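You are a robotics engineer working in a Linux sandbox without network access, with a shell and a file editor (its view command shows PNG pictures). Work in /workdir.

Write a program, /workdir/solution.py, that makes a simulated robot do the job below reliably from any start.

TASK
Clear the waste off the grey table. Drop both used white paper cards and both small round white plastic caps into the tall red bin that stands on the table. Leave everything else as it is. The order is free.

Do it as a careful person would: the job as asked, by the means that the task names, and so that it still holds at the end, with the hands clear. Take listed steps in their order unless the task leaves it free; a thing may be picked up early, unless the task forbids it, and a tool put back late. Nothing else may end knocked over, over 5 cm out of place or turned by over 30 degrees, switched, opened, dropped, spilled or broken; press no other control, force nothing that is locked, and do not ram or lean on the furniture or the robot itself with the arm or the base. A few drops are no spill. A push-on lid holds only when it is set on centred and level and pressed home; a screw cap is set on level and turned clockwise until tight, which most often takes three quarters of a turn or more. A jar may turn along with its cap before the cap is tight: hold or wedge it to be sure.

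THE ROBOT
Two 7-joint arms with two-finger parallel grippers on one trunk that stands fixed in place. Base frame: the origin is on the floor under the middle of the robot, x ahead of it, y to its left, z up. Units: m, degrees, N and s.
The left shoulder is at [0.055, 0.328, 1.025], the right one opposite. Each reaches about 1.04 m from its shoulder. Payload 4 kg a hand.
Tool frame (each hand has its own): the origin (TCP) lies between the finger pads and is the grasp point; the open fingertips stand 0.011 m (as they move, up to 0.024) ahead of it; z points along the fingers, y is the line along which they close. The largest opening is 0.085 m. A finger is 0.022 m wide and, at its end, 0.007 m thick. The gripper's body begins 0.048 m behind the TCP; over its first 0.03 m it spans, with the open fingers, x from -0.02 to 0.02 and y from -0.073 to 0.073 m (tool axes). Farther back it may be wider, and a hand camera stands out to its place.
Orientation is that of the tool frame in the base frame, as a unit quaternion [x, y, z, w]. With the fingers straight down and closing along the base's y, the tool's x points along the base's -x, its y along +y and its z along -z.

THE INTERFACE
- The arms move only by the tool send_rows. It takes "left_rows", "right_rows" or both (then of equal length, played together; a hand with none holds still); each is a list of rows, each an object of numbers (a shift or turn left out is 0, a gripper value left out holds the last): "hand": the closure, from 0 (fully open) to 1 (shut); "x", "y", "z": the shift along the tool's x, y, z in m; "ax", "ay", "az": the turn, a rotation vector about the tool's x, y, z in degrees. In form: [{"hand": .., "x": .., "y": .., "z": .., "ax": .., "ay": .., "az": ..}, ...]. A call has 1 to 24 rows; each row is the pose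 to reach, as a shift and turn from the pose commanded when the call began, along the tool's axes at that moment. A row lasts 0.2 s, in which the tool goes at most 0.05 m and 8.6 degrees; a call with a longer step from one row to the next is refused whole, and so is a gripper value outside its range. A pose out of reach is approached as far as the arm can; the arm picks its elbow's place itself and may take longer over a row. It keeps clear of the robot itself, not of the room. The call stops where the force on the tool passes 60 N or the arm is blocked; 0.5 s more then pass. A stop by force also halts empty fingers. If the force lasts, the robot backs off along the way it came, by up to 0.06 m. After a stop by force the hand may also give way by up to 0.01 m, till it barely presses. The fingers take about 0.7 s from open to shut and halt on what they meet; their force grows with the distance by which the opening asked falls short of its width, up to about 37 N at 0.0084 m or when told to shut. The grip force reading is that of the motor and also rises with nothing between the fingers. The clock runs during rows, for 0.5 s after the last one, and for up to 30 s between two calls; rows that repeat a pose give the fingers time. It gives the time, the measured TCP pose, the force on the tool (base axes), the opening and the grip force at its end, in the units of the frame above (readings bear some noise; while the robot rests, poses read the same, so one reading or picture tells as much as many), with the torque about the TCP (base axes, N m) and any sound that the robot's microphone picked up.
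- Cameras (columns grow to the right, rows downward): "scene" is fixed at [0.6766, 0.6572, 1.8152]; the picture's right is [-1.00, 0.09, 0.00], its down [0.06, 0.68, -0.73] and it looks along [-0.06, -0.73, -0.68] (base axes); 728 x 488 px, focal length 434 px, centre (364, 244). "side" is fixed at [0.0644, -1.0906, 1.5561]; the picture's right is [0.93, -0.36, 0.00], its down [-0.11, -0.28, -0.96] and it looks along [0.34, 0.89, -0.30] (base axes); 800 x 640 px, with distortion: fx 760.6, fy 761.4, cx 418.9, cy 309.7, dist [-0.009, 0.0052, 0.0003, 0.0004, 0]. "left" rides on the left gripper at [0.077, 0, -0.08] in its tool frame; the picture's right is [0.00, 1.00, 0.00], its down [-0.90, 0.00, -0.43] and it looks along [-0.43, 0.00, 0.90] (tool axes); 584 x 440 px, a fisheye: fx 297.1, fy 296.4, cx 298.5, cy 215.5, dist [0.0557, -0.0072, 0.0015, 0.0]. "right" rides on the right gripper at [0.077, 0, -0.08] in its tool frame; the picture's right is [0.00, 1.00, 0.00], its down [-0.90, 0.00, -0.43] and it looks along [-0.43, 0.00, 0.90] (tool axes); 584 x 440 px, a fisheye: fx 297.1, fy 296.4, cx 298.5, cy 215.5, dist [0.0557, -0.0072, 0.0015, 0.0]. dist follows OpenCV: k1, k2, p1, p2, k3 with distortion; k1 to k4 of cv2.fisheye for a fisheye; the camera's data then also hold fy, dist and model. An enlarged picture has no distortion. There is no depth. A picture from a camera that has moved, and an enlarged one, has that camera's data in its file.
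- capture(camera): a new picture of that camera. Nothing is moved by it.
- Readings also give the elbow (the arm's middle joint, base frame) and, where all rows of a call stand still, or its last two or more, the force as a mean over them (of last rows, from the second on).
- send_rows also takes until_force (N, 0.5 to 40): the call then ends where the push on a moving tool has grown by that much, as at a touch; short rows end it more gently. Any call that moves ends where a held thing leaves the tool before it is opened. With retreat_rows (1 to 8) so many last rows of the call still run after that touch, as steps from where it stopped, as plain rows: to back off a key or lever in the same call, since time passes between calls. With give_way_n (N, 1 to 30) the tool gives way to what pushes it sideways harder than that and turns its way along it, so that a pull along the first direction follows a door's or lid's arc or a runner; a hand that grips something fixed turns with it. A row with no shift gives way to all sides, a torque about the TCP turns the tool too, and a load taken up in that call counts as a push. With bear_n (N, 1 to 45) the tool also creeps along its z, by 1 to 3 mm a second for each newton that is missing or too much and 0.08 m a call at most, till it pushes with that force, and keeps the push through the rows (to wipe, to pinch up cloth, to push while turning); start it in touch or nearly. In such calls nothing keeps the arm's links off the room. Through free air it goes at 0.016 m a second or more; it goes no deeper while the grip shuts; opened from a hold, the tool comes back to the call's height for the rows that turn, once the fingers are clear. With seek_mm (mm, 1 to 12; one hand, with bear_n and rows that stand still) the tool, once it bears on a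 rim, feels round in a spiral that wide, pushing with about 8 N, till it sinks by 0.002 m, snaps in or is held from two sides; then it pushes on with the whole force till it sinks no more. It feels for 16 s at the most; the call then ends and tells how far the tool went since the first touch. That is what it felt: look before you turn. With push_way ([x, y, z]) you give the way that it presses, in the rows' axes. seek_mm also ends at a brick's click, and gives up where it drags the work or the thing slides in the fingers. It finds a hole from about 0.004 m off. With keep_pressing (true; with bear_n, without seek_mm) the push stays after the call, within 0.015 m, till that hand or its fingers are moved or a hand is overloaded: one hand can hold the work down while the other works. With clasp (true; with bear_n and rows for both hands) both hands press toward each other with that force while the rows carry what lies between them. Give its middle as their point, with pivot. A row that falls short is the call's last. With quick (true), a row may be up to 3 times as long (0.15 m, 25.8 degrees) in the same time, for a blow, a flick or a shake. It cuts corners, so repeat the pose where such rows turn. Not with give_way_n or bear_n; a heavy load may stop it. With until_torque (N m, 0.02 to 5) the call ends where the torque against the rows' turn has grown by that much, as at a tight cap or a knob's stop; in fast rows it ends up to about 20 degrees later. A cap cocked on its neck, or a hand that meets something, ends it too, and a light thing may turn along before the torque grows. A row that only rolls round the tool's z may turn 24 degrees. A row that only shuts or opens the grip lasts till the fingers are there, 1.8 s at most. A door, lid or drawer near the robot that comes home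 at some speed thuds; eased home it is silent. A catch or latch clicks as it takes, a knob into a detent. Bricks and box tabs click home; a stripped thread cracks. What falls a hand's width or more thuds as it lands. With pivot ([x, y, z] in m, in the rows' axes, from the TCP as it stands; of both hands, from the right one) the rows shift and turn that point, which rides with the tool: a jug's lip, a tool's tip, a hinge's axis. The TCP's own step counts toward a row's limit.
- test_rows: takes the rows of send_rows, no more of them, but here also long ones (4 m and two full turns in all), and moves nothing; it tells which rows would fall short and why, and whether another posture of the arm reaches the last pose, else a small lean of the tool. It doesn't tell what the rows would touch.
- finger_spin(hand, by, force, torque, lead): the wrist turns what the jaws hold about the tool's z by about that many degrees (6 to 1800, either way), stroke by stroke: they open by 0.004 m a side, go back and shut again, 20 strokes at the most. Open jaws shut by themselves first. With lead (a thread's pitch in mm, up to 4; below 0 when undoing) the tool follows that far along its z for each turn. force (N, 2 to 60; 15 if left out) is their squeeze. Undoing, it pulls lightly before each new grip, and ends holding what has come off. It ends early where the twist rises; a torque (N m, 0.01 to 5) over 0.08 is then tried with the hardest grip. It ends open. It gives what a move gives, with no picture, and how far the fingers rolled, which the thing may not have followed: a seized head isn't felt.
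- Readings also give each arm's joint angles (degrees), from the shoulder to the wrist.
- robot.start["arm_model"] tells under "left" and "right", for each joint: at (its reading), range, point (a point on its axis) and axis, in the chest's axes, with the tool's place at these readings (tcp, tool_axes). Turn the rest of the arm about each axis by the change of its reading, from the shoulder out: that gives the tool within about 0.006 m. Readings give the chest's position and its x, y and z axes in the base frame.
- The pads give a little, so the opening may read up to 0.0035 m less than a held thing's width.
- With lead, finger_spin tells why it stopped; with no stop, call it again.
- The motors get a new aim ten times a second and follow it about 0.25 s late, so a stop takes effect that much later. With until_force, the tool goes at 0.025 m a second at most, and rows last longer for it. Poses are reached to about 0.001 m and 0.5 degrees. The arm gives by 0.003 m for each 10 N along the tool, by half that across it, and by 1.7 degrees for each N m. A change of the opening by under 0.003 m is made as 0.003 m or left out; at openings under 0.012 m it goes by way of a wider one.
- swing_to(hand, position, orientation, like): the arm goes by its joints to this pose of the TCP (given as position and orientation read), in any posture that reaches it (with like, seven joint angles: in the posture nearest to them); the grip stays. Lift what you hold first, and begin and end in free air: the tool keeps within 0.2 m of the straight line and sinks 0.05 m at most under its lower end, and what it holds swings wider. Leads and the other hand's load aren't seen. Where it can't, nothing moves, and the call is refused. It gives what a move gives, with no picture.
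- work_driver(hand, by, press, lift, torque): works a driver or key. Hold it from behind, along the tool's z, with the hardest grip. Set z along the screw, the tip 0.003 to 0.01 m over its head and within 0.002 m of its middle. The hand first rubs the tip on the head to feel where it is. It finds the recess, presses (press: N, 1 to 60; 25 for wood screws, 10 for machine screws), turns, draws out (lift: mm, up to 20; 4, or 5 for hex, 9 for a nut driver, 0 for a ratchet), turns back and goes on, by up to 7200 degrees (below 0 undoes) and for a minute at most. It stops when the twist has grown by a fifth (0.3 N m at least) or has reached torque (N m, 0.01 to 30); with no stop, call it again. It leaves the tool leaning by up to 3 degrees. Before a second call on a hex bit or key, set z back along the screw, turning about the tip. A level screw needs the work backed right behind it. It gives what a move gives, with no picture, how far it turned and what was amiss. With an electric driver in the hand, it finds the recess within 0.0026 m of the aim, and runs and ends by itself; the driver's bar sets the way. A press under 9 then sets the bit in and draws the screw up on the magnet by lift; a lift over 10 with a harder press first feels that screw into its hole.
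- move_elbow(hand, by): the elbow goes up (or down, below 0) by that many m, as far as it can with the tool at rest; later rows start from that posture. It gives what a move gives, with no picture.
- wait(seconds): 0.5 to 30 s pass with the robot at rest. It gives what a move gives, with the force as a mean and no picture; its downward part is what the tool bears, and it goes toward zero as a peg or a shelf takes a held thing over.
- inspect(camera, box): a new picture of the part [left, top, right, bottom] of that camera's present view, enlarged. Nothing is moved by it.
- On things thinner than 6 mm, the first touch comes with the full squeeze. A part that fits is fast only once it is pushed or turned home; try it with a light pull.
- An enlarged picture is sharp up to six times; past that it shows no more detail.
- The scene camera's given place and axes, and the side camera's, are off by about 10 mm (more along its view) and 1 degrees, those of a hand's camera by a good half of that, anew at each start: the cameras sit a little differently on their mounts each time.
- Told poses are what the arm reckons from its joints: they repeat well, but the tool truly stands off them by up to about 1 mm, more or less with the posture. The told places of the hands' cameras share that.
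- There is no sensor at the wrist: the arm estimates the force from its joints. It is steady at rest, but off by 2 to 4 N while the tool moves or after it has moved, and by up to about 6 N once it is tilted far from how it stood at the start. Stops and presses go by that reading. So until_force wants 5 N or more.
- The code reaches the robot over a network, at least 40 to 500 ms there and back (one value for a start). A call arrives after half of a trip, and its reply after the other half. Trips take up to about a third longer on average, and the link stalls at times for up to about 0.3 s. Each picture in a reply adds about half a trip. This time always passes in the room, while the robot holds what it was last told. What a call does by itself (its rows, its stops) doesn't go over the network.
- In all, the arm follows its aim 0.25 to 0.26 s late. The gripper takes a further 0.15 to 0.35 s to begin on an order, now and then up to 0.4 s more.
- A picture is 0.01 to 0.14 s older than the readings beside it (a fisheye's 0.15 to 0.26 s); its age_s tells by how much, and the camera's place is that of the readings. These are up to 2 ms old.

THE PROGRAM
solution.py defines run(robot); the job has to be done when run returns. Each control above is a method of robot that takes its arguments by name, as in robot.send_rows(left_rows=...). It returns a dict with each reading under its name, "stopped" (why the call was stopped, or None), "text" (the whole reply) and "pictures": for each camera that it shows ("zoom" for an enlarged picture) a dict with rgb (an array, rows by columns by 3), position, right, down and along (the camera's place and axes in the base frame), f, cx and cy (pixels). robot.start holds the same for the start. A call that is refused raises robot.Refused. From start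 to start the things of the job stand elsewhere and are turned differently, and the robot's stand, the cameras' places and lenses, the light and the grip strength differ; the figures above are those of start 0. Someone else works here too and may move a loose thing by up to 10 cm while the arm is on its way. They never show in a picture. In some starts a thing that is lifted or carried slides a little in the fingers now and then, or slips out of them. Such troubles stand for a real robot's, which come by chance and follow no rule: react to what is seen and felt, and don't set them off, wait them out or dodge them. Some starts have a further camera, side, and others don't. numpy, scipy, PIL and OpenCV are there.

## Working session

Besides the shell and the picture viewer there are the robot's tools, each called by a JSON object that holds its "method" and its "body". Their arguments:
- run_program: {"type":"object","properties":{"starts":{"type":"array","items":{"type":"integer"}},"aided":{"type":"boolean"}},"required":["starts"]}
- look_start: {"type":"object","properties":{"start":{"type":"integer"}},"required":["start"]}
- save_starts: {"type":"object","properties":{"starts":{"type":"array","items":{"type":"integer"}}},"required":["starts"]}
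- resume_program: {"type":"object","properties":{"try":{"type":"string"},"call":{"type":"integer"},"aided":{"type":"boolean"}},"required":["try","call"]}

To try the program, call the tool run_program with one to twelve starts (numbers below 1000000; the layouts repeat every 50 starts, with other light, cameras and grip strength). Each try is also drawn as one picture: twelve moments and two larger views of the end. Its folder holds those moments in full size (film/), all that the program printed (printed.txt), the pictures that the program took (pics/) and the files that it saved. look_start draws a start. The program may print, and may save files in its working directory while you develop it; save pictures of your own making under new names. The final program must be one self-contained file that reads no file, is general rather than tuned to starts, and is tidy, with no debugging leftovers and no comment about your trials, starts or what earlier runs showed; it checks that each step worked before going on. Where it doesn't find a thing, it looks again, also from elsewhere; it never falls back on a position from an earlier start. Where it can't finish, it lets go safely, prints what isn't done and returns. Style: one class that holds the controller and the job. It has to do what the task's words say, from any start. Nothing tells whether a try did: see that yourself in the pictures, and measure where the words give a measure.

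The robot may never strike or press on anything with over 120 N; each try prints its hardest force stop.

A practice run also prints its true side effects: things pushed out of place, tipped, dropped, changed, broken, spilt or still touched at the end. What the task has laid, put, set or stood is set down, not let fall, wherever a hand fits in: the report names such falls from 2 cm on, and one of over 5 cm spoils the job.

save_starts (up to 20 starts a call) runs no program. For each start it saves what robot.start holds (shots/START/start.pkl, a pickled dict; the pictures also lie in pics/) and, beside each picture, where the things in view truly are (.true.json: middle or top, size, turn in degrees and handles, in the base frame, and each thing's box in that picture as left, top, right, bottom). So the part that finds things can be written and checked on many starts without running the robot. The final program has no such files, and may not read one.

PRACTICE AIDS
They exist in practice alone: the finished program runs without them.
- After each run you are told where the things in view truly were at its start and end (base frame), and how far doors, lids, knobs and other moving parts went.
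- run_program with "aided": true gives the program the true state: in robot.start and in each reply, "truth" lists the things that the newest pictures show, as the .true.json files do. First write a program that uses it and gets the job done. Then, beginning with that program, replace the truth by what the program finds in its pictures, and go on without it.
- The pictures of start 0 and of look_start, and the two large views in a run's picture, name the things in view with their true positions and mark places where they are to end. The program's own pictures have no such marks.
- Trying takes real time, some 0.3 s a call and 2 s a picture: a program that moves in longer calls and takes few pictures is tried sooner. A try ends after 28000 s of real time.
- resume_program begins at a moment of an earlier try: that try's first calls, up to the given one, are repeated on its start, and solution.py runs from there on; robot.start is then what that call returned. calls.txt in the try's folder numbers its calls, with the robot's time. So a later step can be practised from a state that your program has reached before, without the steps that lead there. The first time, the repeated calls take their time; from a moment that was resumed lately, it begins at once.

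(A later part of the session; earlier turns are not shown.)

```bash
cd /workdir && cat parts/i_caps.py parts/j_cards.py parts/k_job.py dev_wrap.py dev_run.py dev_all.py
```

```text
    # ------------------------------------------------------------------ taking a cap

    def seen_again(self, hand, thing, reach):
        """Looks; gives the piece of waste as this view shows it, or None if it is not within reach of where it was."""
        place = thing["at"]
        view = self.look(hand)
        near = [s for s in view["seen"] if s["kind"] == thing["kind"] and np.linalg.norm(s["at"] - place) < reach]
        if near:
            thing.update(min(near, key=lambda s: np.linalg.norm(s["at"] - place)))
            self.things = [t for t in self.things if t is not thing and np.linalg.norm(t["at"] - thing["at"]) > 0.025]
            self.things.append(thing)
        return bool(near)

    def forget(self, thing):
        self.things = [t for t in self.things if t is not thing]

    def cap_ways(self, hand, cap, opening, gap):
        """Ranked ways to pinch a cap, with their tool paths and axes: across it, or by its wall if opened little."""
        by_wall = opening < 2 * CAP_RADIUS
        way, lean, slant, rise = product(
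            np.radians(np.arange(0, 360, 10)), np.radians(np.arange(-32, 57, 8)),
            np.radians(np.arange(-48, 49, 12) if by_wall else [-9, 0, 9]), (0.0, 1.0))
        frames = turn_about(2, way) @ turn_about(0, slant) @ turn_about(1, -lean) @ tool_frame(-UP, (1, 0, 0))
        x, y, z = np.moveaxis(frames, -1, 0)
        height = 0.004 + np.abs(frames[:, 2]) @ [0.011, opening / 2 + 0.007, 0.008]
        grasp = cap["at"] + height[:, None] * UP - z * (finger_reach(min(opening, 2 * CAP_RIM)) - 0.008)
        if by_wall:
            grasp -= np.where(y[:, 2:] < 0, -1, 1) * unit(y * [1, 1, 0]) * CAP_RIM
        back = unit(rise[:, None] * UP - z)
        path = np.stack([grasp + share * back for share in (0.085, 0.04, 0.0)], 1)
        steep = unit(path[:, 0] + 0.077 * x - 0.08 * z - cap["at"])[:, 2]
        cost = 0.8 * np.abs(lean) + 3 * np.abs(slant) + 4 * np.maximum(0.75 - steep, 0)
        cost += self.random.uniform(0, 0.1 + 0.4 * cap.get("tries", 0), len(z))
        self.avoid(but=cap)
        ways = self.rank(hand, path, np.repeat(frames[:, None], 3, 1), opening, [0.008, 0.0, gap, 0.015], cost)
        self.avoid()
        return ways, path, frames

    def take_cap(self, hand, cap):
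        """Picks a cap up; False if that failed, None if this hand has no way to it."""
        for opening, gap in ((0.066, 0.015), (0.056, 0.008), (0.016, 0.01), (0.016, 0.004)):
            ways, path, frames = self.cap_ways(hand, cap, opening, gap)
            if ways:
                break
        else:
            return None
        self.set_opening(hand, opening)
        chosen = self.approach(hand, ways)
        if chosen is None:
            return False
        planned = cap["at"]
        (far, near, grasp), frame = path[chosen] - planned, frames[chosen]
        if not self.seen_again(hand, cap, 0.02) or np.linalg.norm(cap["at"] - planned) > gap:
            return False
        stopped = self.glide(hand, cap["at"] + near, frame)
        if not stopped and self.seen_again(hand, cap, 0.006):
            stopped = self.glide(hand, cap["at"] + grasp, frame, speed=0.025, until_force=8)
            if not stopped or np.linalg.norm(self.pose(hand)[0] - cap["at"] - grasp) < 0.004:
                if self.set_opening(hand, 0.0) > (0.012 if opening > 0.04 else 0.001):
                    self.forget(cap)
                    self.loads[hand] = [(0, 0, 0.016, 0.028)]
                    return not self.glide(hand, cap["at"] + far, frame)
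                self.set_opening(hand, opening)
        self.glide(hand, planned + far, frame)
        return False

    # ------------------------------------------------------------------ taking a card

    def pinch_poses(self, centre, yaw):
        """Level pinches on the part of a card that juts over the table's edge: paths, axes and areas gripped."""
        angle, aside, side = product(np.radians(np.arange(-66, 67, 12)), np.arange(-0.05, 0.051, 0.01), (1, -1))
        z = heading(angle + self.table_yaw())
        across = np.cross(UP, z)
        inward, along = self.table["axes"].T[:2]
        tips = self.from_table([0, self.on_table(centre)[1], CARD_THICKNESS + 0.001]) + aside[:, None] * along
        tips -= (EDGE_GAP + 0.011 * np.abs(np.sin(angle)))[:, None] * inward
        back, wide = product(np.arange(0.001, 0.028, 0.002), np.arange(-0.01, 0.011, 0.002))
        pad = tips[:, None] - back[:, None] * z[:, None] + wide[:, None] * across[:, None]
        area = 0.002 ** 2 * (self.waste_distance({"kind": "card", "at": centre, "yaw": yaw}, pad) < -0.002).sum(1)
        best = area.reshape(-1, 11, 2)
        best = (np.arange(11)[:, None] == (best - 1e-4 * np.abs(aside).reshape(best.shape)).argmax(1)[:, None]).ravel()
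        keep = best & (area > 0.00012)
        grasp, z = tips[keep] - finger_reach(0.0) * z[keep], z[keep]
        outside = grasp - 0.05 * unit(z + inward)
        path = np.stack([outside + 0.06 * UP, outside, grasp], 1)
        return path, tool_frame(z, across[keep] * side[keep, None]), area[keep]

    def pinch_ways(self, hand, centre, yaw):
        path, frames, area = self.pinch_poses(centre, yaw)
        cost = 4 * (1 - np.minimum(area / 0.0005, 1)) ** 2 - 0.5 * frames[:, :, 2] @ self.table["axes"][:, 0]
        ways = self.rank(hand, path, np.repeat(frames[:, None], 3, 1), PINCH_OPENING, [0.008, 0.002, 0.012, 0.015],
                         cost, 24) if len(path) else []
        return ways, path, frames, area

    def card_room(self, card, centres, yaws):
        """The least gap round a card that is moved through these places (path, step) on the table."""
        x, y = product(np.linspace(-1, 1, 9) * CARD_HALF[0], np.linspace(-1, 1, 5) * CARD_HALF[1])
        points = centres[..., None, :] + np.column_stack([x, y, 0 * x]) @ np.swapaxes(turn_about(2, yaws), -1, -2)
        gap = self.thing_distance(points + 0.008 * UP)
        for thing in self.waste():
            if thing is not card:
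                gap = np.minimum(gap, self.waste_distance(thing, points))
        return gap.min(-1)

    def drag_goals(self, hand, card):
        """Places at the table's edge where a card can be drawn to and pinched: (cost, centre, turn), best first."""
        u, v, _ = self.on_table(card["at"])
        slant = wrap(card["yaw"] - self.table_yaw(), np.pi)
        aside, turn = product(np.arange(-0.3, 0.301, 0.03), np.radians(np.arange(-60, 61, 15)))
        jut = np.abs(np.column_stack([np.cos(slant + turn), np.sin(slant + turn)])) @ CARD_HALF
        goals = self.from_table(np.column_stack([np.clip(jut - 0.044, 0.016, 0.03), v + aside, 0 * jut + CARD_THICKNESS]))
        shares = np.linspace(0, 1, 13)
        room = self.card_room(card, card["at"] + shares[:, None] * (goals - card["at"])[:, None],
                              card["yaw"] + shares * turn[:, None])
        free = (room >= np.minimum(room[:, :1] - 0.002 + 0.02 * shares, 0.012)).all(1)
        cost = (6 * np.abs(aside) + 0.9 * np.abs(turn) + 120 * np.maximum(0.062 - jut, 0)
                + 30 * np.maximum(0.03 - room[:, -1], 0))
        found = []
        for i in np.flatnonzero(free)[np.argsort(cost[free])]:
            if len(found) >= 3 and cost[i] > found[2][0] - 0.3 or len(found) >= 8:
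                break
            ways = self.pinch_ways(hand, goals[i], card["yaw"] + turn[i])[0]
            if len(ways) >= 4:
                found = sorted(found + [(cost[i] + ways[3][0], goals[i], turn[i])], key=lambda goal: goal[0])
        return found

    def drag_ways(self, hand, card, goal, turn, opening, gap):
        """Ranked ways to draw a card along, both fingertips pressing on its long axis."""
        lean, side, shift = product(np.radians([0, 12, -12, 24, -24, 36, -36]), (1, -1), (-0.012, 0.0, 0.012))
        shares = np.linspace(0, 1, 5)
        long = heading(card["yaw"] + shares * turn)
        across = np.cross(UP, long)
        lean, side, shift = lean[:, None, None], side[:, None, None], shift[:, None, None]
        z = across * np.sin(lean) - UP * np.cos(lean)
        frames = tool_frame(z, side * across)
        touch = card["at"] + shares[:, None] * (goal - card["at"]) + shift * long
        path = touch - z * finger_reach(opening) + 0.011 * np.abs(np.sin(lean)) * UP + 0.011 * np.sign(lean) * across
        outer = self.on_table(touch[:, -1])[:, 0] - abs(long[-1] @ self.table["axes"][:, 0]) * opening / 2
        cost = (1.5 * np.abs(lean) + 0.4 * (lean * side < 0) + 8 * np.abs(shift)).ravel() + 40 * np.maximum(-outer, 0)
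        path = np.concatenate([path[:, :1] + 0.06 * UP, path, path[:, -1:] + 0.06 * UP], 1)
        frames = np.concatenate([frames[:, :1], frames, frames[:, -1:]], 1)
        cost += self.random.uniform(0, 0.1 + 0.3 * card.get("tries", 0), len(cost))
        return self.rank(hand, path, frames, opening, [0.008, -0.005, gap, 0.015], cost, 24), path, frames

    def drag_card(self, hand, card):
        """Draws a card part way over the table's edge; False if that failed, None if there is no way to."""
        self.avoid(but=card)
        goals, plans = self.drag_goals(hand, card), []
        for opening, gap in ((0.075, 0.012), (0.075, 0.006), (0.04, 0.008)):
            for cost, goal, turn in [] if plans else goals:
                ways, path, frames = self.drag_ways(hand, card, goal, turn, opening, gap)
                if ways:
                    plans.append((cost + ways[0][0], opening, gap, goal, turn, ways, path, frames))
        self.avoid()
        if not plans:
            return None
        _, opening, gap, goal, turn, ways, path, frames = min(plans, key=lambda plan: plan[0])
        self.set_opening(hand, opening)
        chosen = self.approach(hand, ways)
        if chosen is None:
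            return False
        planned, yaw = card["at"], card["yaw"]
        if (not self.seen_again(hand, card, 0.02) or np.linalg.norm(card["at"] - planned) > gap
                or abs(wrap(card["yaw"] - yaw, np.pi)) > 0.1):
            return False
        path, frames = path[chosen], frames[chosen]
        start = path[1] + card["at"] - planned
        pressed = (not self.glide(hand, start + 0.008 * UP, frames[1])
                   and self.glide(hand, start - 0.008 * UP, speed=0.01, until_force=5)
                   and abs(self.pose(hand)[0][2] - start[2]) < 0.005)
        if pressed:
            end = np.append(path[-2, :2], self.pose(hand)[0][2])
            self.glide(hand, end, frames[-2], speed=0.04, pause=4, bear_n=9, push_way=(-UP @ frames[1]).tolist())
            card.update(at=goal, yaw=yaw + turn)
        above = self.pose(hand)[0] + 0.06 * UP
        if self.glide(hand, above):
            self.glide(hand, above)
        return bool(pressed) and self.seen_again(hand, card, 0.15)

    def take_card(self, hand, card):
        """Picks a card up, by way of the table's edge; False if that failed, None if this hand has no way to it."""
        for drags in range(3):
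            self.avoid(but=card)
            ways, path, frames, area = self.pinch_ways(hand, card["at"], card["yaw"])
            self.avoid()
            if ways and area[ways[0][1]] > (0.0003, 0.00018, 0.00012)[drags]:
                break
            dragged = self.drag_card(hand, card) if drags < 2 else False
            if not dragged:
                return dragged
        self.set_opening(hand, PINCH_OPENING)
        chosen = self.approach(hand, ways)
        if chosen is None:
            return False
        (hover, outside, grasp), frame = path[chosen], frames[chosen]
        self.look(hand)
        if not self.glide(hand, outside, frame) and not self.glide(hand, grasp, frame, speed=0.025, until_force=10):
            self.look(hand)
            if self.set_opening(hand, 0.0) < 0.006:
                self.forget(card)
                x, y = product((-0.042, 0, 0.042), (-0.019, 0.019))
                centres = (card["at"] + np.column_stack([x, y, 0 * x]) @ turn_about(2, card["yaw"]).T - grasp) @ frame
                self.loads[hand] = [(*centre, 0.029) for centre in centres]
                return not self.glide(hand, grasp + 0.07 * UP, frame)
            self.set_opening(hand, PINCH_OPENING)
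        self.glide(hand, outside, frame)
        self.glide(hand, hover, frame)
        return False

    # ------------------------------------------------------------------ the job

    def fall_risk(self, hand, q):
        """How bad it would be, in these postures, if the load slipped: it should stay above bare table or the bin."""
        axes, origins = self.chain(hand, q)
        load = origins[:, 7] + axes[:, 7] @ np.mean(self.loads[hand], 0)[:3]
        risk = 3 * np.clip((0.07 - self.on_table(load)[:, 0]) / 0.07, 0, 1.5)
        for centre, _, radii in self.tall_things:
            risk += 2 * (np.linalg.norm((load - centre)[:, :2], axis=1) < max(radii) + 0.02)
        return risk

    def bin_load(self, hand):
        """Carries the load over the bin's mouth and drops it in; False if it was lost on the way."""
        self.avoid()
        way, pitch, roll, depth = product(np.radians(np.arange(0, 360, 30)), np.radians([25, 45, 65, 85]),
                                          np.radians([0, 90, 180, 270]), (0.03, -0.02))
        z = heading(way) * np.cos(pitch)[:, None] - UP * np.sin(pitch)[:, None]
        frames = tool_frame(z, UP) @ turn_about(2, roll)
        load = self.bin["foot"] + UP * (BIN_HEIGHT + depth[:, None]) - 0.02 * heading(way)
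        positions = load - frames @ np.mean(self.loads[hand], 0)[:3]
        cost = 0.4 * np.cos(pitch) + 0.3 * (1 - np.cos(roll)) + 4 * depth
        ways = self.rank(hand, positions[:, None], frames[:, None], 0.085, [0.04, 0.04, 0.03, 0.025], cost)
        if self.approach(hand, ways, lambda q: self.fall_risk(hand, q)) is None:
            return False
        self.look(hand)
        self.set_opening(hand, 0.085)
        self.loads[hand] = []
        self.call("wait", seconds=0.5)
        self.look(hand)
        return True

    def do_job(self):
        hand = "right"
        self.first_look()
        self.rest("left")
        self.survey(hand)
        self.feel_table(hand)
        for _ in range(12):
            if not self.waste():
                break
            thing = min(self.waste(), key=lambda t: (t.get("tries", 0), t["kind"] != "cap", self.on_table(t["at"])[0]))
            taken = (self.take_cap if thing["kind"] == "cap" else self.take_card)(hand, thing)
            thing["tries"] = thing.get("tries", 0) + 1
            if taken and self.bin_load(hand):
                self.binned[thing["kind"]] += 1
            elif self.loads[hand]:
                self.loads[hand] = []
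                self.set_opening(hand, 0.085)
                self.look(hand)
        self.rest(hand)
        print(self.binned)

# ---- development wrapper: logs calls, keeps pictures
import pickle as _pk, time as _time
class _Log:
    def __init__(s,robot):
        s.r=robot; s.start=robot.start; s.Refused=robot.Refused; s.calls=[]
    def __getattr__(s,name):
        def f(**kw):
            try: rep=getattr(s.r,name)(**kw)
            except s.Refused as e:
                print('  [%s] REFUSED %s'%(name,str(e)[:300])); s.calls.append((name,kw,'refused:'+str(e))); raise
            s.calls.append((name,kw,rep))
            h=kw.get('hand') or ('left' if 'left_rows' in kw else 'right')
            if h+'_position' in rep and VERBOSE or rep.get('stopped'):
                ex=''
                if name=='swing_to': ex=' dq=%.1f'%np.abs(np.array(kw['like'])-rep[h+'_joint angles']).max()
                known=('time','left','right','chest','stopped','text','pictures','truth')
                print('  [%d %s %s] t=%.1f p=%s F=%s op=%.4f g=%.0f q=%s%s stop=%s %s'%(len(s.calls),name,h[0],rep['time'],rep[h+'_position'],rep[h+'_contact_force'],rep[h+'_opening'],rep[h+'_grip_force'],np.round(rep[h+'_joint angles']).astype(int).tolist(),ex,rep['stopped'],{k:v for k,v in rep.items() if not k.startswith(known)} or ''))
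            return rep
        return f
    def save(s): _pk.dump((s.start,s.calls),open('calls.pkl','wb'))
VERBOSE=True
def _trace(cls,names):
    for n in names:
        def wrapit(f,n=n):
            def g(self,*a,**k):
                t=_time.process_time(); r=f(self,*a,**k)
                d=[np.round(self.on_table(x['at'])[:2],3).tolist() for x in a if isinstance(x,dict) and 'at' in x]
                extra=''
                if n in('survey','feel_table'):
                    extra='z=%.4f+-%.4f yaw=%.2f u0=%.4f bin=%s %.1f dbg=%s cones=%s mount=%s\n     things=%s'%(self.table['origin'][2],self.height_doubt,np.degrees(self.table_yaw()),self.table['origin']@self.table['axes'][:,0],self.bin['foot'][:2].round(3),np.degrees(self.bin['yaw']),np.round(self.dbg,1),[c[0][:2].round(3).tolist() for c in self.tall_things],self.mounts['right'].round(4),[(x['kind'],x['at'][:2].round(3).tolist(),round(float(x['belief']),1)) for x in self.things])
                print('%s call=%d t=%.0f cpu=%.1f %s -> %s %s'%(n,len(self.robot.calls),self.reading['time'],_time.process_time()-t,d or '',r,extra))
                return r
            return g
        setattr(cls,n,wrapit(getattr(cls,n)))
_trace(TableClearer,[n for n in 'survey feel_table take_cap take_card drag_card seen_again bin_load search rest'.split() if hasattr(TableClearer,n)])
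def run(robot):
    global VERBOSE; VERBOSE=False
    robot=_Log(robot)
    try: TableClearer(robot).do_job()
    finally: robot.save()
from dev_montage import *
import types,time,glob
np.set_printoptions(precision=4,suppress=True,linewidth=170)
exec(''.join(open(f).read() for f in sorted(glob.glob('/workdir/parts/*.py'))))
def begin(s,cams=None):
    st,th=load(s);T=TableClearer(types.SimpleNamespace(start=st))
    for c,p in st['pictures'].items():
        if cams is None or c in cams: T.add_view(c,p)
    return T,th
def get(th,n): return [t for t in th if t['name']==n]
def true_table(th):
    b=get(th,'bottle cap')
    if not b: return np.radians(-45),0.5,-0.80
    yaw=np.radians(b[0]['yaw']+90);bc=np.array(b[0]['centre'])@turn_about(2,yaw)
    return yaw,bc[0]-0.32,bc[1]-0.50
def replay(folder,upto=None):
    """controller with all views of a recorded run"""
    st,calls=pickle.load(open(folder+'/calls.pkl','rb'))
    T=TableClearer(types.SimpleNamespace(start=st))
    th={}
    for t in st.get('truth',[]): th[(t['name'],tuple(t['centre']))]=t
    T.first_look()
    for n,kw,r in calls[:upto]:
        if isinstance(r,str): continue
        T.reading.update(r)
        if n=='capture':
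            T.add_view(kw['camera'],r['pictures'][kw['camera']])
            for t in r.get('truth',[]): th[(t['name'],tuple(t['centre']))]=t
    return T,list(th.values())
def shot(v,gain=True):
    im=v['rgb'][:,:,::-1].astype(float)
    if gain: im=im*min(2.0,120/np.median(im))
    return np.ascontiguousarray(np.clip(im,0,255).astype(np.uint8))
def cached(folder):
    """replayed controller with refitted room, kept on disk"""
    import os
    f=folder+'/T.pkl'
    if not os.path.exists(f):
        T,th=replay(folder); T.update_room(); T.update_room()
        d=dict(T.__dict__); d['robot']=types.SimpleNamespace(start=T.robot.start); pickle.dump((d,th),open(f,'wb'))
    d,th=pickle.load(open(f,'rb')); T=TableClearer(d['robot']); T.__dict__.update(d)
    return T,th
def world(s):
    """controller with a true world"""
    st,th=load(s);T=TableClearer(types.SimpleNamespace(start=st)); yaw,e,r=true_table(th); A=turn_about(2,yaw)
    T.table={'axes':A,'origin':A@np.array([e,0,0.84]),'ends':np.array([r,r+1.2])}
    bn=get(th,'scrap bin')[0];T.bin={'foot':np.array(bn['centre'][:2]+[0.84]),'yaw':np.radians(bn['yaw'])}
    bottle=T.from_table([0.32,r+0.5,0]); way=heading(yaw+np.radians(20)); jug=T.from_table([0.15,r+0.37,0])-0.012*way
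    T.tall_things=[(bottle,*BOTTLE_SHAPE),(jug,*JUG_SHAPE)]
    ways=heading(yaw+np.radians([10,15,20,25,30]))
    pts=[jug+o*ways+z*UP for o,z in [(JUG_HANDLE+0.003,z) for z in np.arange(0.035,0.13,0.015)]+[(0.075,0.127),(-0.07,0.142)]]
    for t in get(th,'rubber stamp')+get(th,'ink pad'):
        x,y,z=product(*[np.linspace(-.5,.5,7)*k for k in t['size']]); pts.append(np.array(t['centre'])+np.column_stack([x,y,z])@turn_about(2,np.radians(t['yaw'])).T)
    T.fixed_points=np.vstack(pts); T.surveyed=True
    T.things=[{'kind':k,'at':np.array(t['centre'][:2]+[0.84+(k=='card')*.0015]),'yaw':np.radians(t['yaw']),'belief':2} for t in th for k in('cap','card') if t['name'] in('blanking '+k,'route '+k)]
    T.avoid()
    T.reading['left_joint angles']=REST
    return T,th
REST=[-135.3,-16.7,-45.2,95.5,-11.8,96.1,-90.1]
```

```bash
cd /workdir && cat parts/e_seeing.py parts/f_cards.py
```

```text
    # ------------------------------------------------------------------ pictures

    def add_view(self, camera, picture):
        """Keeps a picture, with the mask of what the robot's own arms leave free of it."""
        view = dict(picture, camera=camera, told={k: picture[k] for k in ("position", "right", "down", "along")})
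        view["tool"] = self.pose(camera) if camera in self.arms else None
        self.remount(view)
        view["free"] = self.free_mask(view, {h: (self.joints(h), self.reading[h + "_opening"]) for h in self.arms})
        view["log"] = np.log(cv2.GaussianBlur(picture["rgb"].astype(np.float32), (0, 0), 0.7) + 8)
        view["red"] = self.red_mask(view)
        view["outline"] = self.bin_outline(view)
        view["edges"] = self.edge_pixels(view)
        view["white"] = white = view["log"].min(-1)
        blank = np.ones(white.shape, np.uint8)
        blank[tuple(view["edges"][0].astype(int).T[::-1])] = 0
        view["off edge"] = cv2.distanceTransform(blank, cv2.DIST_L2, 3)
        self.views.append(view)
        return view

    def remount(self, view, correction=None):
        """Corrects a hand camera's told place by a shift and a turn in the tool's axes."""
        if view["tool"] is not None:
            correction = self.mounts[view["camera"]] if correction is None else correction
            axes = view["tool"][1]
            turn = Rotation.from_rotvec(axes @ correction[3:]).as_matrix()
            view.update({k: turn @ unit(view["told"][k]) for k in ("right", "down", "along")},
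                        position=view["told"]["position"] + axes @ correction[:3])

    def free_mask(self, view, postures):
        rows, columns = view["rgb"].shape[:2]
        directions = rays(view, np.stack(np.meshgrid(np.arange(2, columns, 4), np.arange(2, rows, 4)), -1))
        free = directions @ view["along"] > np.cos(1.0)
        for hand, (q, opening) in postures.items():
            centres, radii, _ = self.balls(hand, q, opening)
            foot = np.linspace([*self.arms[hand]["points"][0, :2], 0.76], self.arms[hand]["points"][0], 4)
            radii = np.append(radii, [0.05] * 4) + (0.004 if view["tool"] is not None else 0.02)
            free &= unblocked(directions, np.vstack([centres[0], foot]) - view["position"], radii)
        if view["tool"] is not None:
            free[-len(free) // 12:] = False
        down = np.minimum(directions[..., 2:], -1e-3)
        low = view["position"] + directions * (0.72 - view["position"][2]) / down
        free &= (np.abs(low[..., 0] - 0.03) > 0.16) | (np.abs(low[..., 1]) > 0.49)
        return cv2.resize(free.astype(np.uint8), (columns, rows), interpolation=cv2.INTER_NEAREST)

    @staticmethod
    def red_mask(view):
        log = view["log"]
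        red = (log[..., 0] - np.maximum(log[..., 1], log[..., 2]) > 0.5) & (view["rgb"][..., 0] > 20)
        return cv2.morphologyEx(red.astype(np.uint8), cv2.MORPH_OPEN, np.ones((3, 3), np.uint8))

    @staticmethod
    def edge_pixels(view):
        """Pixels on edges of brightness or tint, however faint, with a one-pixel step along each edge."""
        log = view["log"]
        layers = (cv2.GaussianBlur(log.mean(-1), (0, 0), 0.8), cv2.GaussianBlur(log[..., 1] - log[..., 0], (0, 0), 1.8))
        slopes = np.array([[cv2.Sobel(layer, cv2.CV_32F, 1 - d, d) for d in (0, 1)] for layer in layers])
        size = np.hypot(slopes[:, 0], slopes[:, 1])
        grain = np.median(size.reshape(2, -1), axis=1)[:, None, None, None]
        slopes = slopes / grain
        dx, dy = np.where(size[0] / grain[0, 0] > 0.8 * size[1] / grain[1, 0], slopes[0], slopes[1])
        edges = cv2.Canny(*(np.clip(100 * d, -32000, 32000).astype(np.int16) for d in (dx, dy)), 200, 330,
                          L2gradient=True)
        kernel = np.ones((7, 7), np.uint8)
        v, u = np.nonzero((edges > 0) & (cv2.erode(view["free"], kernel) > cv2.dilate(view["red"], kernel)))
        xx, xy, yy = (cv2.GaussianBlur(m, (0, 0), 1.5)[v, u] for m in (dx * dx, dx * dy, dy * dy))
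        across = 0.5 * np.arctan2(2 * xy, xx - yy)
        return np.column_stack([u, v]).astype(float), np.column_stack([-np.sin(across), np.cos(across)])

    @staticmethod
    def edges_on_level(view, height):
        """A view's edges as if they lay at that height: places, directions and lengths."""
        pixels, steps = view["edges"]
        steep = rays(view, pixels)[:, 2] < -0.25
        places = on_level(view, pixels[steep], height)
        along = on_level(view, pixels[steep] + steps[steep], height) - places
        return places, unit(along), np.linalg.norm(along, axis=1)

    # ------------------------------------------------------------------ the table

    def line_votes(self, views, height, angle, offsets):
        """Length of edge seen along each of the lines that lie at these offsets in the direction of the angle."""
        normal, step, total = heading(angle), offsets[1] - offsets[0], np.zeros(len(offsets))
        for view in views:
            places, along, lengths = view["on level"]
            fits = np.abs(along @ normal) < 0.12
            votes = np.histogram(places[fits] @ normal, np.append(offsets, offsets[-1] + step) - step / 2,
                                 weights=np.minimum(lengths[fits], 0.003))[0]
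            sharp = ndimage.uniform_filter1d(votes, 3) * 3
            ridge = np.maximum(sharp - ndimage.uniform_filter1d(sharp, 21), 0)
            slack = 0.025 if view["tool"] is None else 0.5 * self.aim_doubt[view["camera"]]
            widened = ndimage.maximum_filter1d(ridge, 2 * int(slack / step) + 1)
            total += (0.3 if view["tool"] is None else 1.0) * (widened + ridge) / 2
        return total

    def fit_table(self, views, height):
        """Finds the table's front edge, the longest straight line between the robot and the bin, and its ends."""
        foot = self.bin["foot"]
        for view in views:
            places, along, lengths = self.edges_on_level(view, height)
            near = np.linalg.norm(places - foot, axis=1) < 1.0
            view["on level"] = places[near], along[near], lengths[near]
        toward = np.arctan2(foot[1], foot[0])
        best = (0.0, 0.0, 0.0)
        for angle in toward + np.radians(np.arange(-40, 40.1, 0.5)):
            offsets = foot @ heading(angle) - np.arange(TABLE_DEPTH - BIN_HALF_FOOT + 0.05, BIN_HALF_FOOT, -0.002)
            votes = self.line_votes(views, height, angle, offsets)
            best = max(best, (votes.max(), angle, offsets[votes.argmax()]))
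        length, angle, offset = best
        axes = turn_about(2, angle)
        for view in views:
            inward = view["on level"][0] @ axes[:, 0] - offset
            view["on level"] = [part[(inward > 0) & (inward < TABLE_DEPTH)] for part in view["on level"]]
        offsets = foot @ axes[:, 1] - np.arange(TABLE_LENGTH - 0.1, 0.1, -0.004)
        votes = sum(self.line_votes(views, height, angle + np.pi / 2, offsets + shift) ** 0.5
                    for shift in (0, TABLE_LENGTH))
        ends = offsets[votes.argmax()] + np.array([0, TABLE_LENGTH])
        if votes.max() < 1.0:
            ends = foot @ axes[:, 1] + np.array([-0.52, 0.52]) * TABLE_LENGTH
        self.table = {"axes": axes, "origin": offset * axes[:, 0] + height * UP, "ends": ends}
        return length

    def refine_edge(self, views):
        """Fits the table's front edge closely to the edge pixels that lie along it."""
        places, along, lengths = (np.concatenate(parts) for parts in
                                  zip(*(self.edges_on_level(view, self.table["origin"][2]) for view in views)))
        for reach in (0.007, 0.004, 0.003):
            u, v, _ = self.on_table(places).T
            near = (np.abs(u) < reach) & (np.abs(along @ self.table["axes"][:, 0]) < 0.15) & (lengths < 0.002)
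            if near.sum() < 100 or v[near].std() < 0.05:
                return
            slope, shift = np.polyfit(v[near], u[near], 1, w=1 / lengths[near])
            self.table["origin"] = self.from_table([shift, 0, 0])
            self.table["axes"] = self.table["axes"] @ turn_about(2, -slope)

    # ------------------------------------------------------------------ the bin

    def bin_outline(self, view):
        """Pixels along the border of the big red shape in a view, or None."""
        count, labels, stats, _ = cv2.connectedComponentsWithStats(view["red"])
        areas = stats[1:, cv2.CC_STAT_AREA]
        if count < 2 or areas.max() < 2500:
            return None
        shape = np.isin(labels, 1 + np.flatnonzero(areas > max(1500, 0.1 * areas.max()))).astype(np.uint8)
        border = np.vstack(cv2.findContours(shape, cv2.RETR_EXTERNAL, cv2.CHAIN_APPROX_NONE)[0])[::6, 0]
        inside = cv2.erode(view["free"], np.ones((7, 7), np.uint8), borderValue=0)
        border = border[inside[border[:, 1], border[:, 0]] > 0]
        return border if len(border) > 15 else None

    def bin_misses(self, guess, origins, directions):
        """By how much each sight line passes the bin (x, y, z, yaw) by; below 0 if it cuts through it."""
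        turn = turn_about(2, guess[3])
        o, d = (origins - guess[:3]) @ turn, directions @ turn

        def outside(t):
            p = o + t[:, None] * d
            half = BIN_HALF_FOOT + (BIN_HALF_TOP - BIN_HALF_FOOT) * p[:, 2] / BIN_HEIGHT - BIN_CORNER
            a, b = np.abs(p[:, 0]) - half, np.abs(p[:, 1]) - half
            side = np.hypot(np.maximum(a, 0), np.maximum(b, 0)) + np.minimum(np.maximum(a, b), 0) - BIN_CORNER
            return np.maximum(side, np.maximum(-p[:, 2], p[:, 2] - BIN_HEIGHT))

        near, far = np.zeros(len(o)), np.full(len(o), 3.0)
        for _ in range(20):
            middle = (near + far) / 2
            rising = outside(middle + 1e-4) > outside(middle)
            near, far = np.where(rising, near, middle), np.where(rising, middle, far)
        return outside(near)

    def fit_bin(self, views, guesses, height=None):
        """The bin (x, y, z, yaw) that best fits the red outlines, and the share of them that it explains.

        Each view may be aimed a little differently from how it is told, a fixed camera most of all.
        """
        views = [v for v in views if v["outline"] is not None]
        if not views:
            return None, 0.0
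        outlines = [rays(v, v["outline"]) for v in views]
        owner = np.concatenate([np.full(len(o), i) for i, o in enumerate(outlines)])
        directions = np.vstack(outlines)
        origins, right, down = (np.array([v[k] for v in views])[owner] for k in ("position", "right", "down"))
        doubt = np.array([0.02 if v["tool"] is None else self.aim_doubt[v["camera"]] for v in views])
        weight = np.sqrt(np.minimum(25 / np.bincount(owner), 1))[owner]

        def misses(x):
            aim = (x[4:].reshape(-1, 2) * doubt[:, None])[owner]
            return self.bin_misses(x[:4], origins, directions + aim[:, :1] * right + aim[:, 1:] * down) / 0.005

        def misfit(x, anchor):
            m = misses(x)
            m = np.where(m < 0, -np.sqrt(np.log1p(m ** 2)), np.sqrt(2 * np.sqrt(1 + m ** 2) - 2))
            level = (x[2] - anchor[2]) / 0.2 if height is None else (x[2] - height) / 0.0005
            return np.concatenate([m * weight, x[4:], (x[[0, 1, 3]] - anchor[[0, 1, 3]]) / [0.2, 0.2, 1], [level]])

        fits = [optimize.least_squares(misfit, np.append(g, np.zeros(2 * len(views))), args=(np.array(g),),
                                       x_scale="jac", max_nfev=25) for g in guesses]
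        best = min(fits, key=lambda fit: fit.cost).x
        return best[:4], np.mean(np.abs(misses(best)) < 1.5)

    def find_bin(self, views):
        """A first fit of the bin, from where the sight lines to the red shapes come together."""
        guesses = []
        for view in views:
            if view["outline"] is not None and view["tool"] is None:
                outline = rays(view, view["outline"])
                middle = unit(outline.mean(0))
                width = np.arccos(np.clip(outline @ middle, -1, 1)).mean()
                foot = view["position"] + middle * 0.21 / np.tan(width) - UP * 0.55 * BIN_HEIGHT
                guesses += [[*foot, yaw] for yaw in (0.0, 0.52, 1.05)]
        return self.fit_bin(views, guesses) if guesses else (None, 0.0)

    # ------------------------------------------------------------------ finding the cards

    def past_bin(self, eyes, points):
        """Which sight lines from the eyes to the points pass the bin by."""
        turn = turn_about(2, self.bin["yaw"])
        a, b = (eyes - self.bin["foot"]) @ turn, (points - self.bin["foot"]) @ turn
        slope = (BIN_HALF_TOP - BIN_HALF_FOOT) / BIN_HEIGHT
        faces = np.array([(1, 0, -slope), (-1, 0, -slope), (0, 1, -slope), (0, -1, -slope), (0, 0, 1)]).T
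        limits = [BIN_HALF_FOOT + 0.003] * 4 + [BIN_HEIGHT + 0.003]
        a, b = a @ faces - limits, b @ faces - limits
        crossing = a / np.where(np.abs(a - b) < 1e-9, 1e-9, a - b)
        enter, leave = np.where(a > 0, crossing, 0).max(-1), np.where(b > 0, crossing, 1).min(-1)
        return ((a > 0) & (b > 0)).any(-1) | (enter > leave)

    def look_at(self, view, layer, points):
        """A layer of the view at base-frame points, and whether the robot and the bin leave them in sight."""
        pixels, inside = project(view, points)
        clear = inside & (sample(view["free"], pixels) > 0) & self.past_bin(view["position"], points)
        return sample(view[layer], pixels), clear

    def table_grid(self, step, height=0.0, rim=0.0):
        right, left = self.table["ends"]
        u, v = np.arange(-rim, TABLE_DEPTH + rim, step), np.arange(right - rim, left + rim, step)
        return self.from_table(np.stack(np.broadcast_arrays(u[:, None], v, height), -1))

    def level_map(self, view, layer, step, height, rim):
        """A layer of the view laid out over the table at that height, blank where hidden, with its grid."""
        def laid_out(grid):
            values, clear = self.look_at(view, layer, grid)
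            return np.where(clear & (unit(grid - view["position"])[..., 2] < -0.25), values, np.nan), grid

        coarse, grid = laid_out(self.table_grid(8 * step, height, rim))
        rows, columns = (8 * np.flatnonzero(ndimage.binary_dilation(np.isfinite(coarse).any(axis))) for axis in (1, 0))
        if not len(rows):
            return coarse, grid
        return laid_out(self.table_grid(step, height, rim)[rows[0]:rows[-1] + 8, columns[0]:columns[-1] + 8])

    def find_cards(self, view, height=0.0):
        """The cards in a view: bright rectangles of a card's size on the table's level."""
        step, pad = 0.003, 28
        white, grid = self.level_map(view, "white", step, height + CARD_THICKNESS, 0.1)
        closed = cv2.morphologyEx(np.nan_to_num(white), cv2.MORPH_CLOSE, np.ones((4, 4), np.uint8))
        rows, columns = white.shape
        white = np.pad(cv2.blur(closed, (2, 2)) + 0 * white, pad, constant_values=np.nan)
        border, normals = card_border(4, 2)
        yaws = np.radians(np.arange(0, 180, 6))
        scores = np.zeros((len(yaws), rows, columns), np.float32)
        for score, yaw in zip(scores, yaws):
            inner, outer = (np.round((border + s * normals) @ turn_about(2, yaw).T / step).astype(int) + pad
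                            for s in (-0.008, 0.008))
            for (i, j, _), (k, m, _) in zip(inner, outer):
                contrast = white[i:i + rows, j:j + columns] - white[k:k + rows, m:m + columns]
                score += np.nan_to_num(np.clip(contrast / 0.12 - 1, -1, 1), copy=False)
        best, cards = cv2.blur(scores.max(0), (3, 3)), []
        for _ in range(5):
            i, j = np.unravel_index(best.argmax(), best.shape)
            if best[i, j] < 4:
                break
            cv2.circle(best, (int(j), int(i)), 10, 0, -1)
            around = scores[:, max(i - 1, 0):i + 2, max(j - 1, 0):j + 2].mean((1, 2))
            yaw = yaws[ndimage.uniform_filter1d(around, 3, mode="wrap").argmax()] + self.table_yaw()
            card = self.fit_card(view, grid[i, j], yaw)
            if card and all(np.linalg.norm(card["at"] - other["at"]) > 0.015 for other in cards):
                cards.append(card)
        return cards

    def fit_card(self, view, centre, yaw):
        """Fits a card's outline to the edges near a guess; None unless they bear it out."""
        border, normals = card_border(14, 8)
        half = (border * normals).sum(1)
        scale, height = 1.0, centre[2]
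        for reach in (0.012, 0.007, 0.005):
            turn = turn_about(2, yaw)
            places, outward = centre + scale * border @ turn.T, normals @ turn.T
            pixel = np.linalg.norm(on_level(view, project(view, places)[0] + 0.5, height) - places, axis=1).mean() * 1.4
            steps = np.linspace(1, -1, 49) * max(reach, 3.5 * pixel)
            white, clear = self.look_at(view, "white", places[:, None] + steps[:, None] * outward[:, None])
            rising = np.maximum.accumulate(np.exp(white), axis=1)
            ground, paper = rising[:, 4], rising[:, -1]
            good = clear.all(1) & (paper > 1.12 * ground)
            if good.sum() < 16:
                return None
            level = np.clip((rising - ground[:, None]) / np.maximum(paper - ground, 1)[:, None], 0, 1)
            offset = steps[-1] + np.clip((level - 0.5) * 4 + 0.5, 0, 1)[:, 1:].sum(1) * (steps[0] - steps[1])
            edge = places + offset[:, None] * outward
            system = np.column_stack([outward[:, :2], np.cross(places - centre, outward)[:, 2], half])
            prior = np.diag([0.01, 0.01, 0.002, 0.02 if self.height_doubt > 0.004 else 0.2])
            weight = good.astype(float)
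            for _ in range(5):
                change = np.linalg.lstsq(np.vstack([system * weight[:, None], prior]),
                                         np.append(offset * weight, [0, 0, 0, (1 - scale) * prior[3, 3]]), rcond=None)[0]
                miss = offset - system @ change
                weight = good / np.sqrt(1 + (miss / (0.0005 + 0.4 * pixel)) ** 2)
            centre, yaw, scale = centre + [*change[:2], 0], yaw + change[2], scale + change[3]
        fits = good & (np.abs(miss) < 0.0008 + 0.6 * pixel)
        x, y = product(np.linspace(-0.85, 0.85, 12) * CARD_HALF[0], np.linspace(-0.85, 0.85, 8) * CARD_HALF[1])
        face, seen = self.look_at(view, "white", centre + np.column_stack([x, y, 0 * x]) @ turn_about(2, yaw).T)
        blank = face[seen] > np.log(np.median(paper[good] + ground[good]) / 2)
        sides = [fits[normals @ n > 0.5].sum() for n in ((1, 0, 0), (-1, 0, 0), (0, 1, 0), (0, -1, 0))]
        if (fits.sum() < max(18, 0.62 * clear.all(1).sum()) or abs(scale - 1) > 0.03 + 4 * self.height_doubt
                or max(sides[:2]) < 4 or max(sides[2:]) < 5 or seen.sum() < 20 or blank.mean() < 0.7):
            return None
        return {"kind": "card", "at": centre, "yaw": yaw, "view": view, "pixels": project(view, edge[fits])[0],
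                "normals": normals[fits], "pixel": pixel, "share": fits.mean(), "dbg": (scale, blank.mean(), fits.sum() / clear.all(1).sum(), np.median(paper[good] / ground[good]))}

    def calibrate(self, sightings):
        """Fits the hand cameras' mounts and the table's height to the card edges seen from several places."""
        for tolerance in (0.03, 0.004):
            cards, owner = [], []
            for seen in sightings:
                same = [i for i, c in enumerate(cards) if np.linalg.norm(c[:2] - seen["at"][:2]) < tolerance
                        and abs(wrap(c[2] - seen["yaw"], np.pi)) < 0.02 + 4 * tolerance]
                if not same:
                    cards.append(np.array([*seen["at"][:2], seen["yaw"]]))
                owner.append(same[0] if same else len(cards) - 1)
            index = np.concatenate([np.full(len(s["pixels"]), i) for i, s in enumerate(sightings)])
            told = [dict(s["view"], **s["view"]["told"]) for s in sightings]
            directions = np.vstack([rays(view, s["pixels"]) for view, s in zip(told, sightings)])
            normals = np.vstack([s["normals"] * np.sign(np.cos(s["yaw"] - cards[i][2])) for s, i in zip(sightings, owner)])
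            eyes, tools, left, pixel, owner = (np.array(values)[index] for values in (
                [v["position"] for v in told], [v["tool"][1] for v in told], [v["camera"] == "left" for v in told],
                [s["pixel"] for s in sightings], owner))
            spread = np.array(2 * (3 * [0.005] + 3 * [0.009]) + [0.0005 if self.felt else 0.05, 0.5])
            anchor = np.append(np.zeros(12), [self.table["origin"][2], 0])

            def misfit(x):
                mount = np.einsum("nij,nkj->nki", tools, np.where(left[:, None], x[:6], x[6:12]).reshape(-1, 2, 3))
                eye, d = eyes + mount[:, 0], directions + np.cross(mount[:, 1], directions)
                card = x[14:].reshape(-1, 3)[owner]
                offset = (eye + d * ((x[12] + CARD_THICKNESS - eye[:, 2]) / d[:, 2])[:, None])[:, :2] - card[:, :2]
                outward = np.einsum("nij,nj->ni", turn_about(2, card[:, 2]), normals)[:, :2]
                miss = (offset * outward).sum(1) - np.abs(normals[:, :2]) @ CARD_HALF - x[13] * pixel
                miss /= 0.0006 + 0.3 * pixel
                return np.append(0.35 * np.sign(miss) * np.sqrt(np.log1p(miss ** 2 / 4) * 4), (x[:14] - anchor) / spread)

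            start = np.concatenate([self.mounts["left"], self.mounts["right"], anchor[12:], np.ravel(cards)])
            fit = optimize.least_squares(misfit, start, x_scale="jac", max_nfev=40)
            doubt = np.sqrt(np.diag(np.linalg.inv(fit.jac.T @ fit.jac + np.eye(len(start)))))
            self.mounts = {"left": fit.x[:6], "right": fit.x[6:12]}
            self.aim_doubt = {hand: 0.003 + 2 * doubt[i:i + 2].max() for hand, i in (("left", 0), ("right", 6))}
            if not self.felt:
                self.table["origin"][2], self.height_doubt = fit.x[12], doubt[12]
            for view in self.views:
                self.remount(view)
            for seen in sightings:
                self.place_card(seen)

    def place_card(self, seen):
        """Works a sighting's place out anew from its edge pixels."""
        edge = on_level(seen["view"], seen["pixels"], self.table["origin"][2] + CARD_THICKNESS)
        seen["at"] = np.array([*seen["at"][:2], edge[0, 2]])
        for _ in range(2):
            outward = seen["normals"] @ turn_about(2, seen["yaw"]).T
            offset = ((edge - seen["at"]) * outward).sum(1) - np.abs(seen["normals"][:, :2]) @ CARD_HALF
            system = np.column_stack([outward[:, :2], np.cross(edge - seen["at"], outward)[:, 2]])
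            change = np.linalg.lstsq(system, offset, rcond=None)[0]
            seen["at"], seen["yaw"] = seen["at"] + [*change[:2], 0], seen["yaw"] + change[2]

    def table_yaw(self):
        return np.arctan2(self.table["axes"][1, 0], self.table["axes"][0, 0])
```

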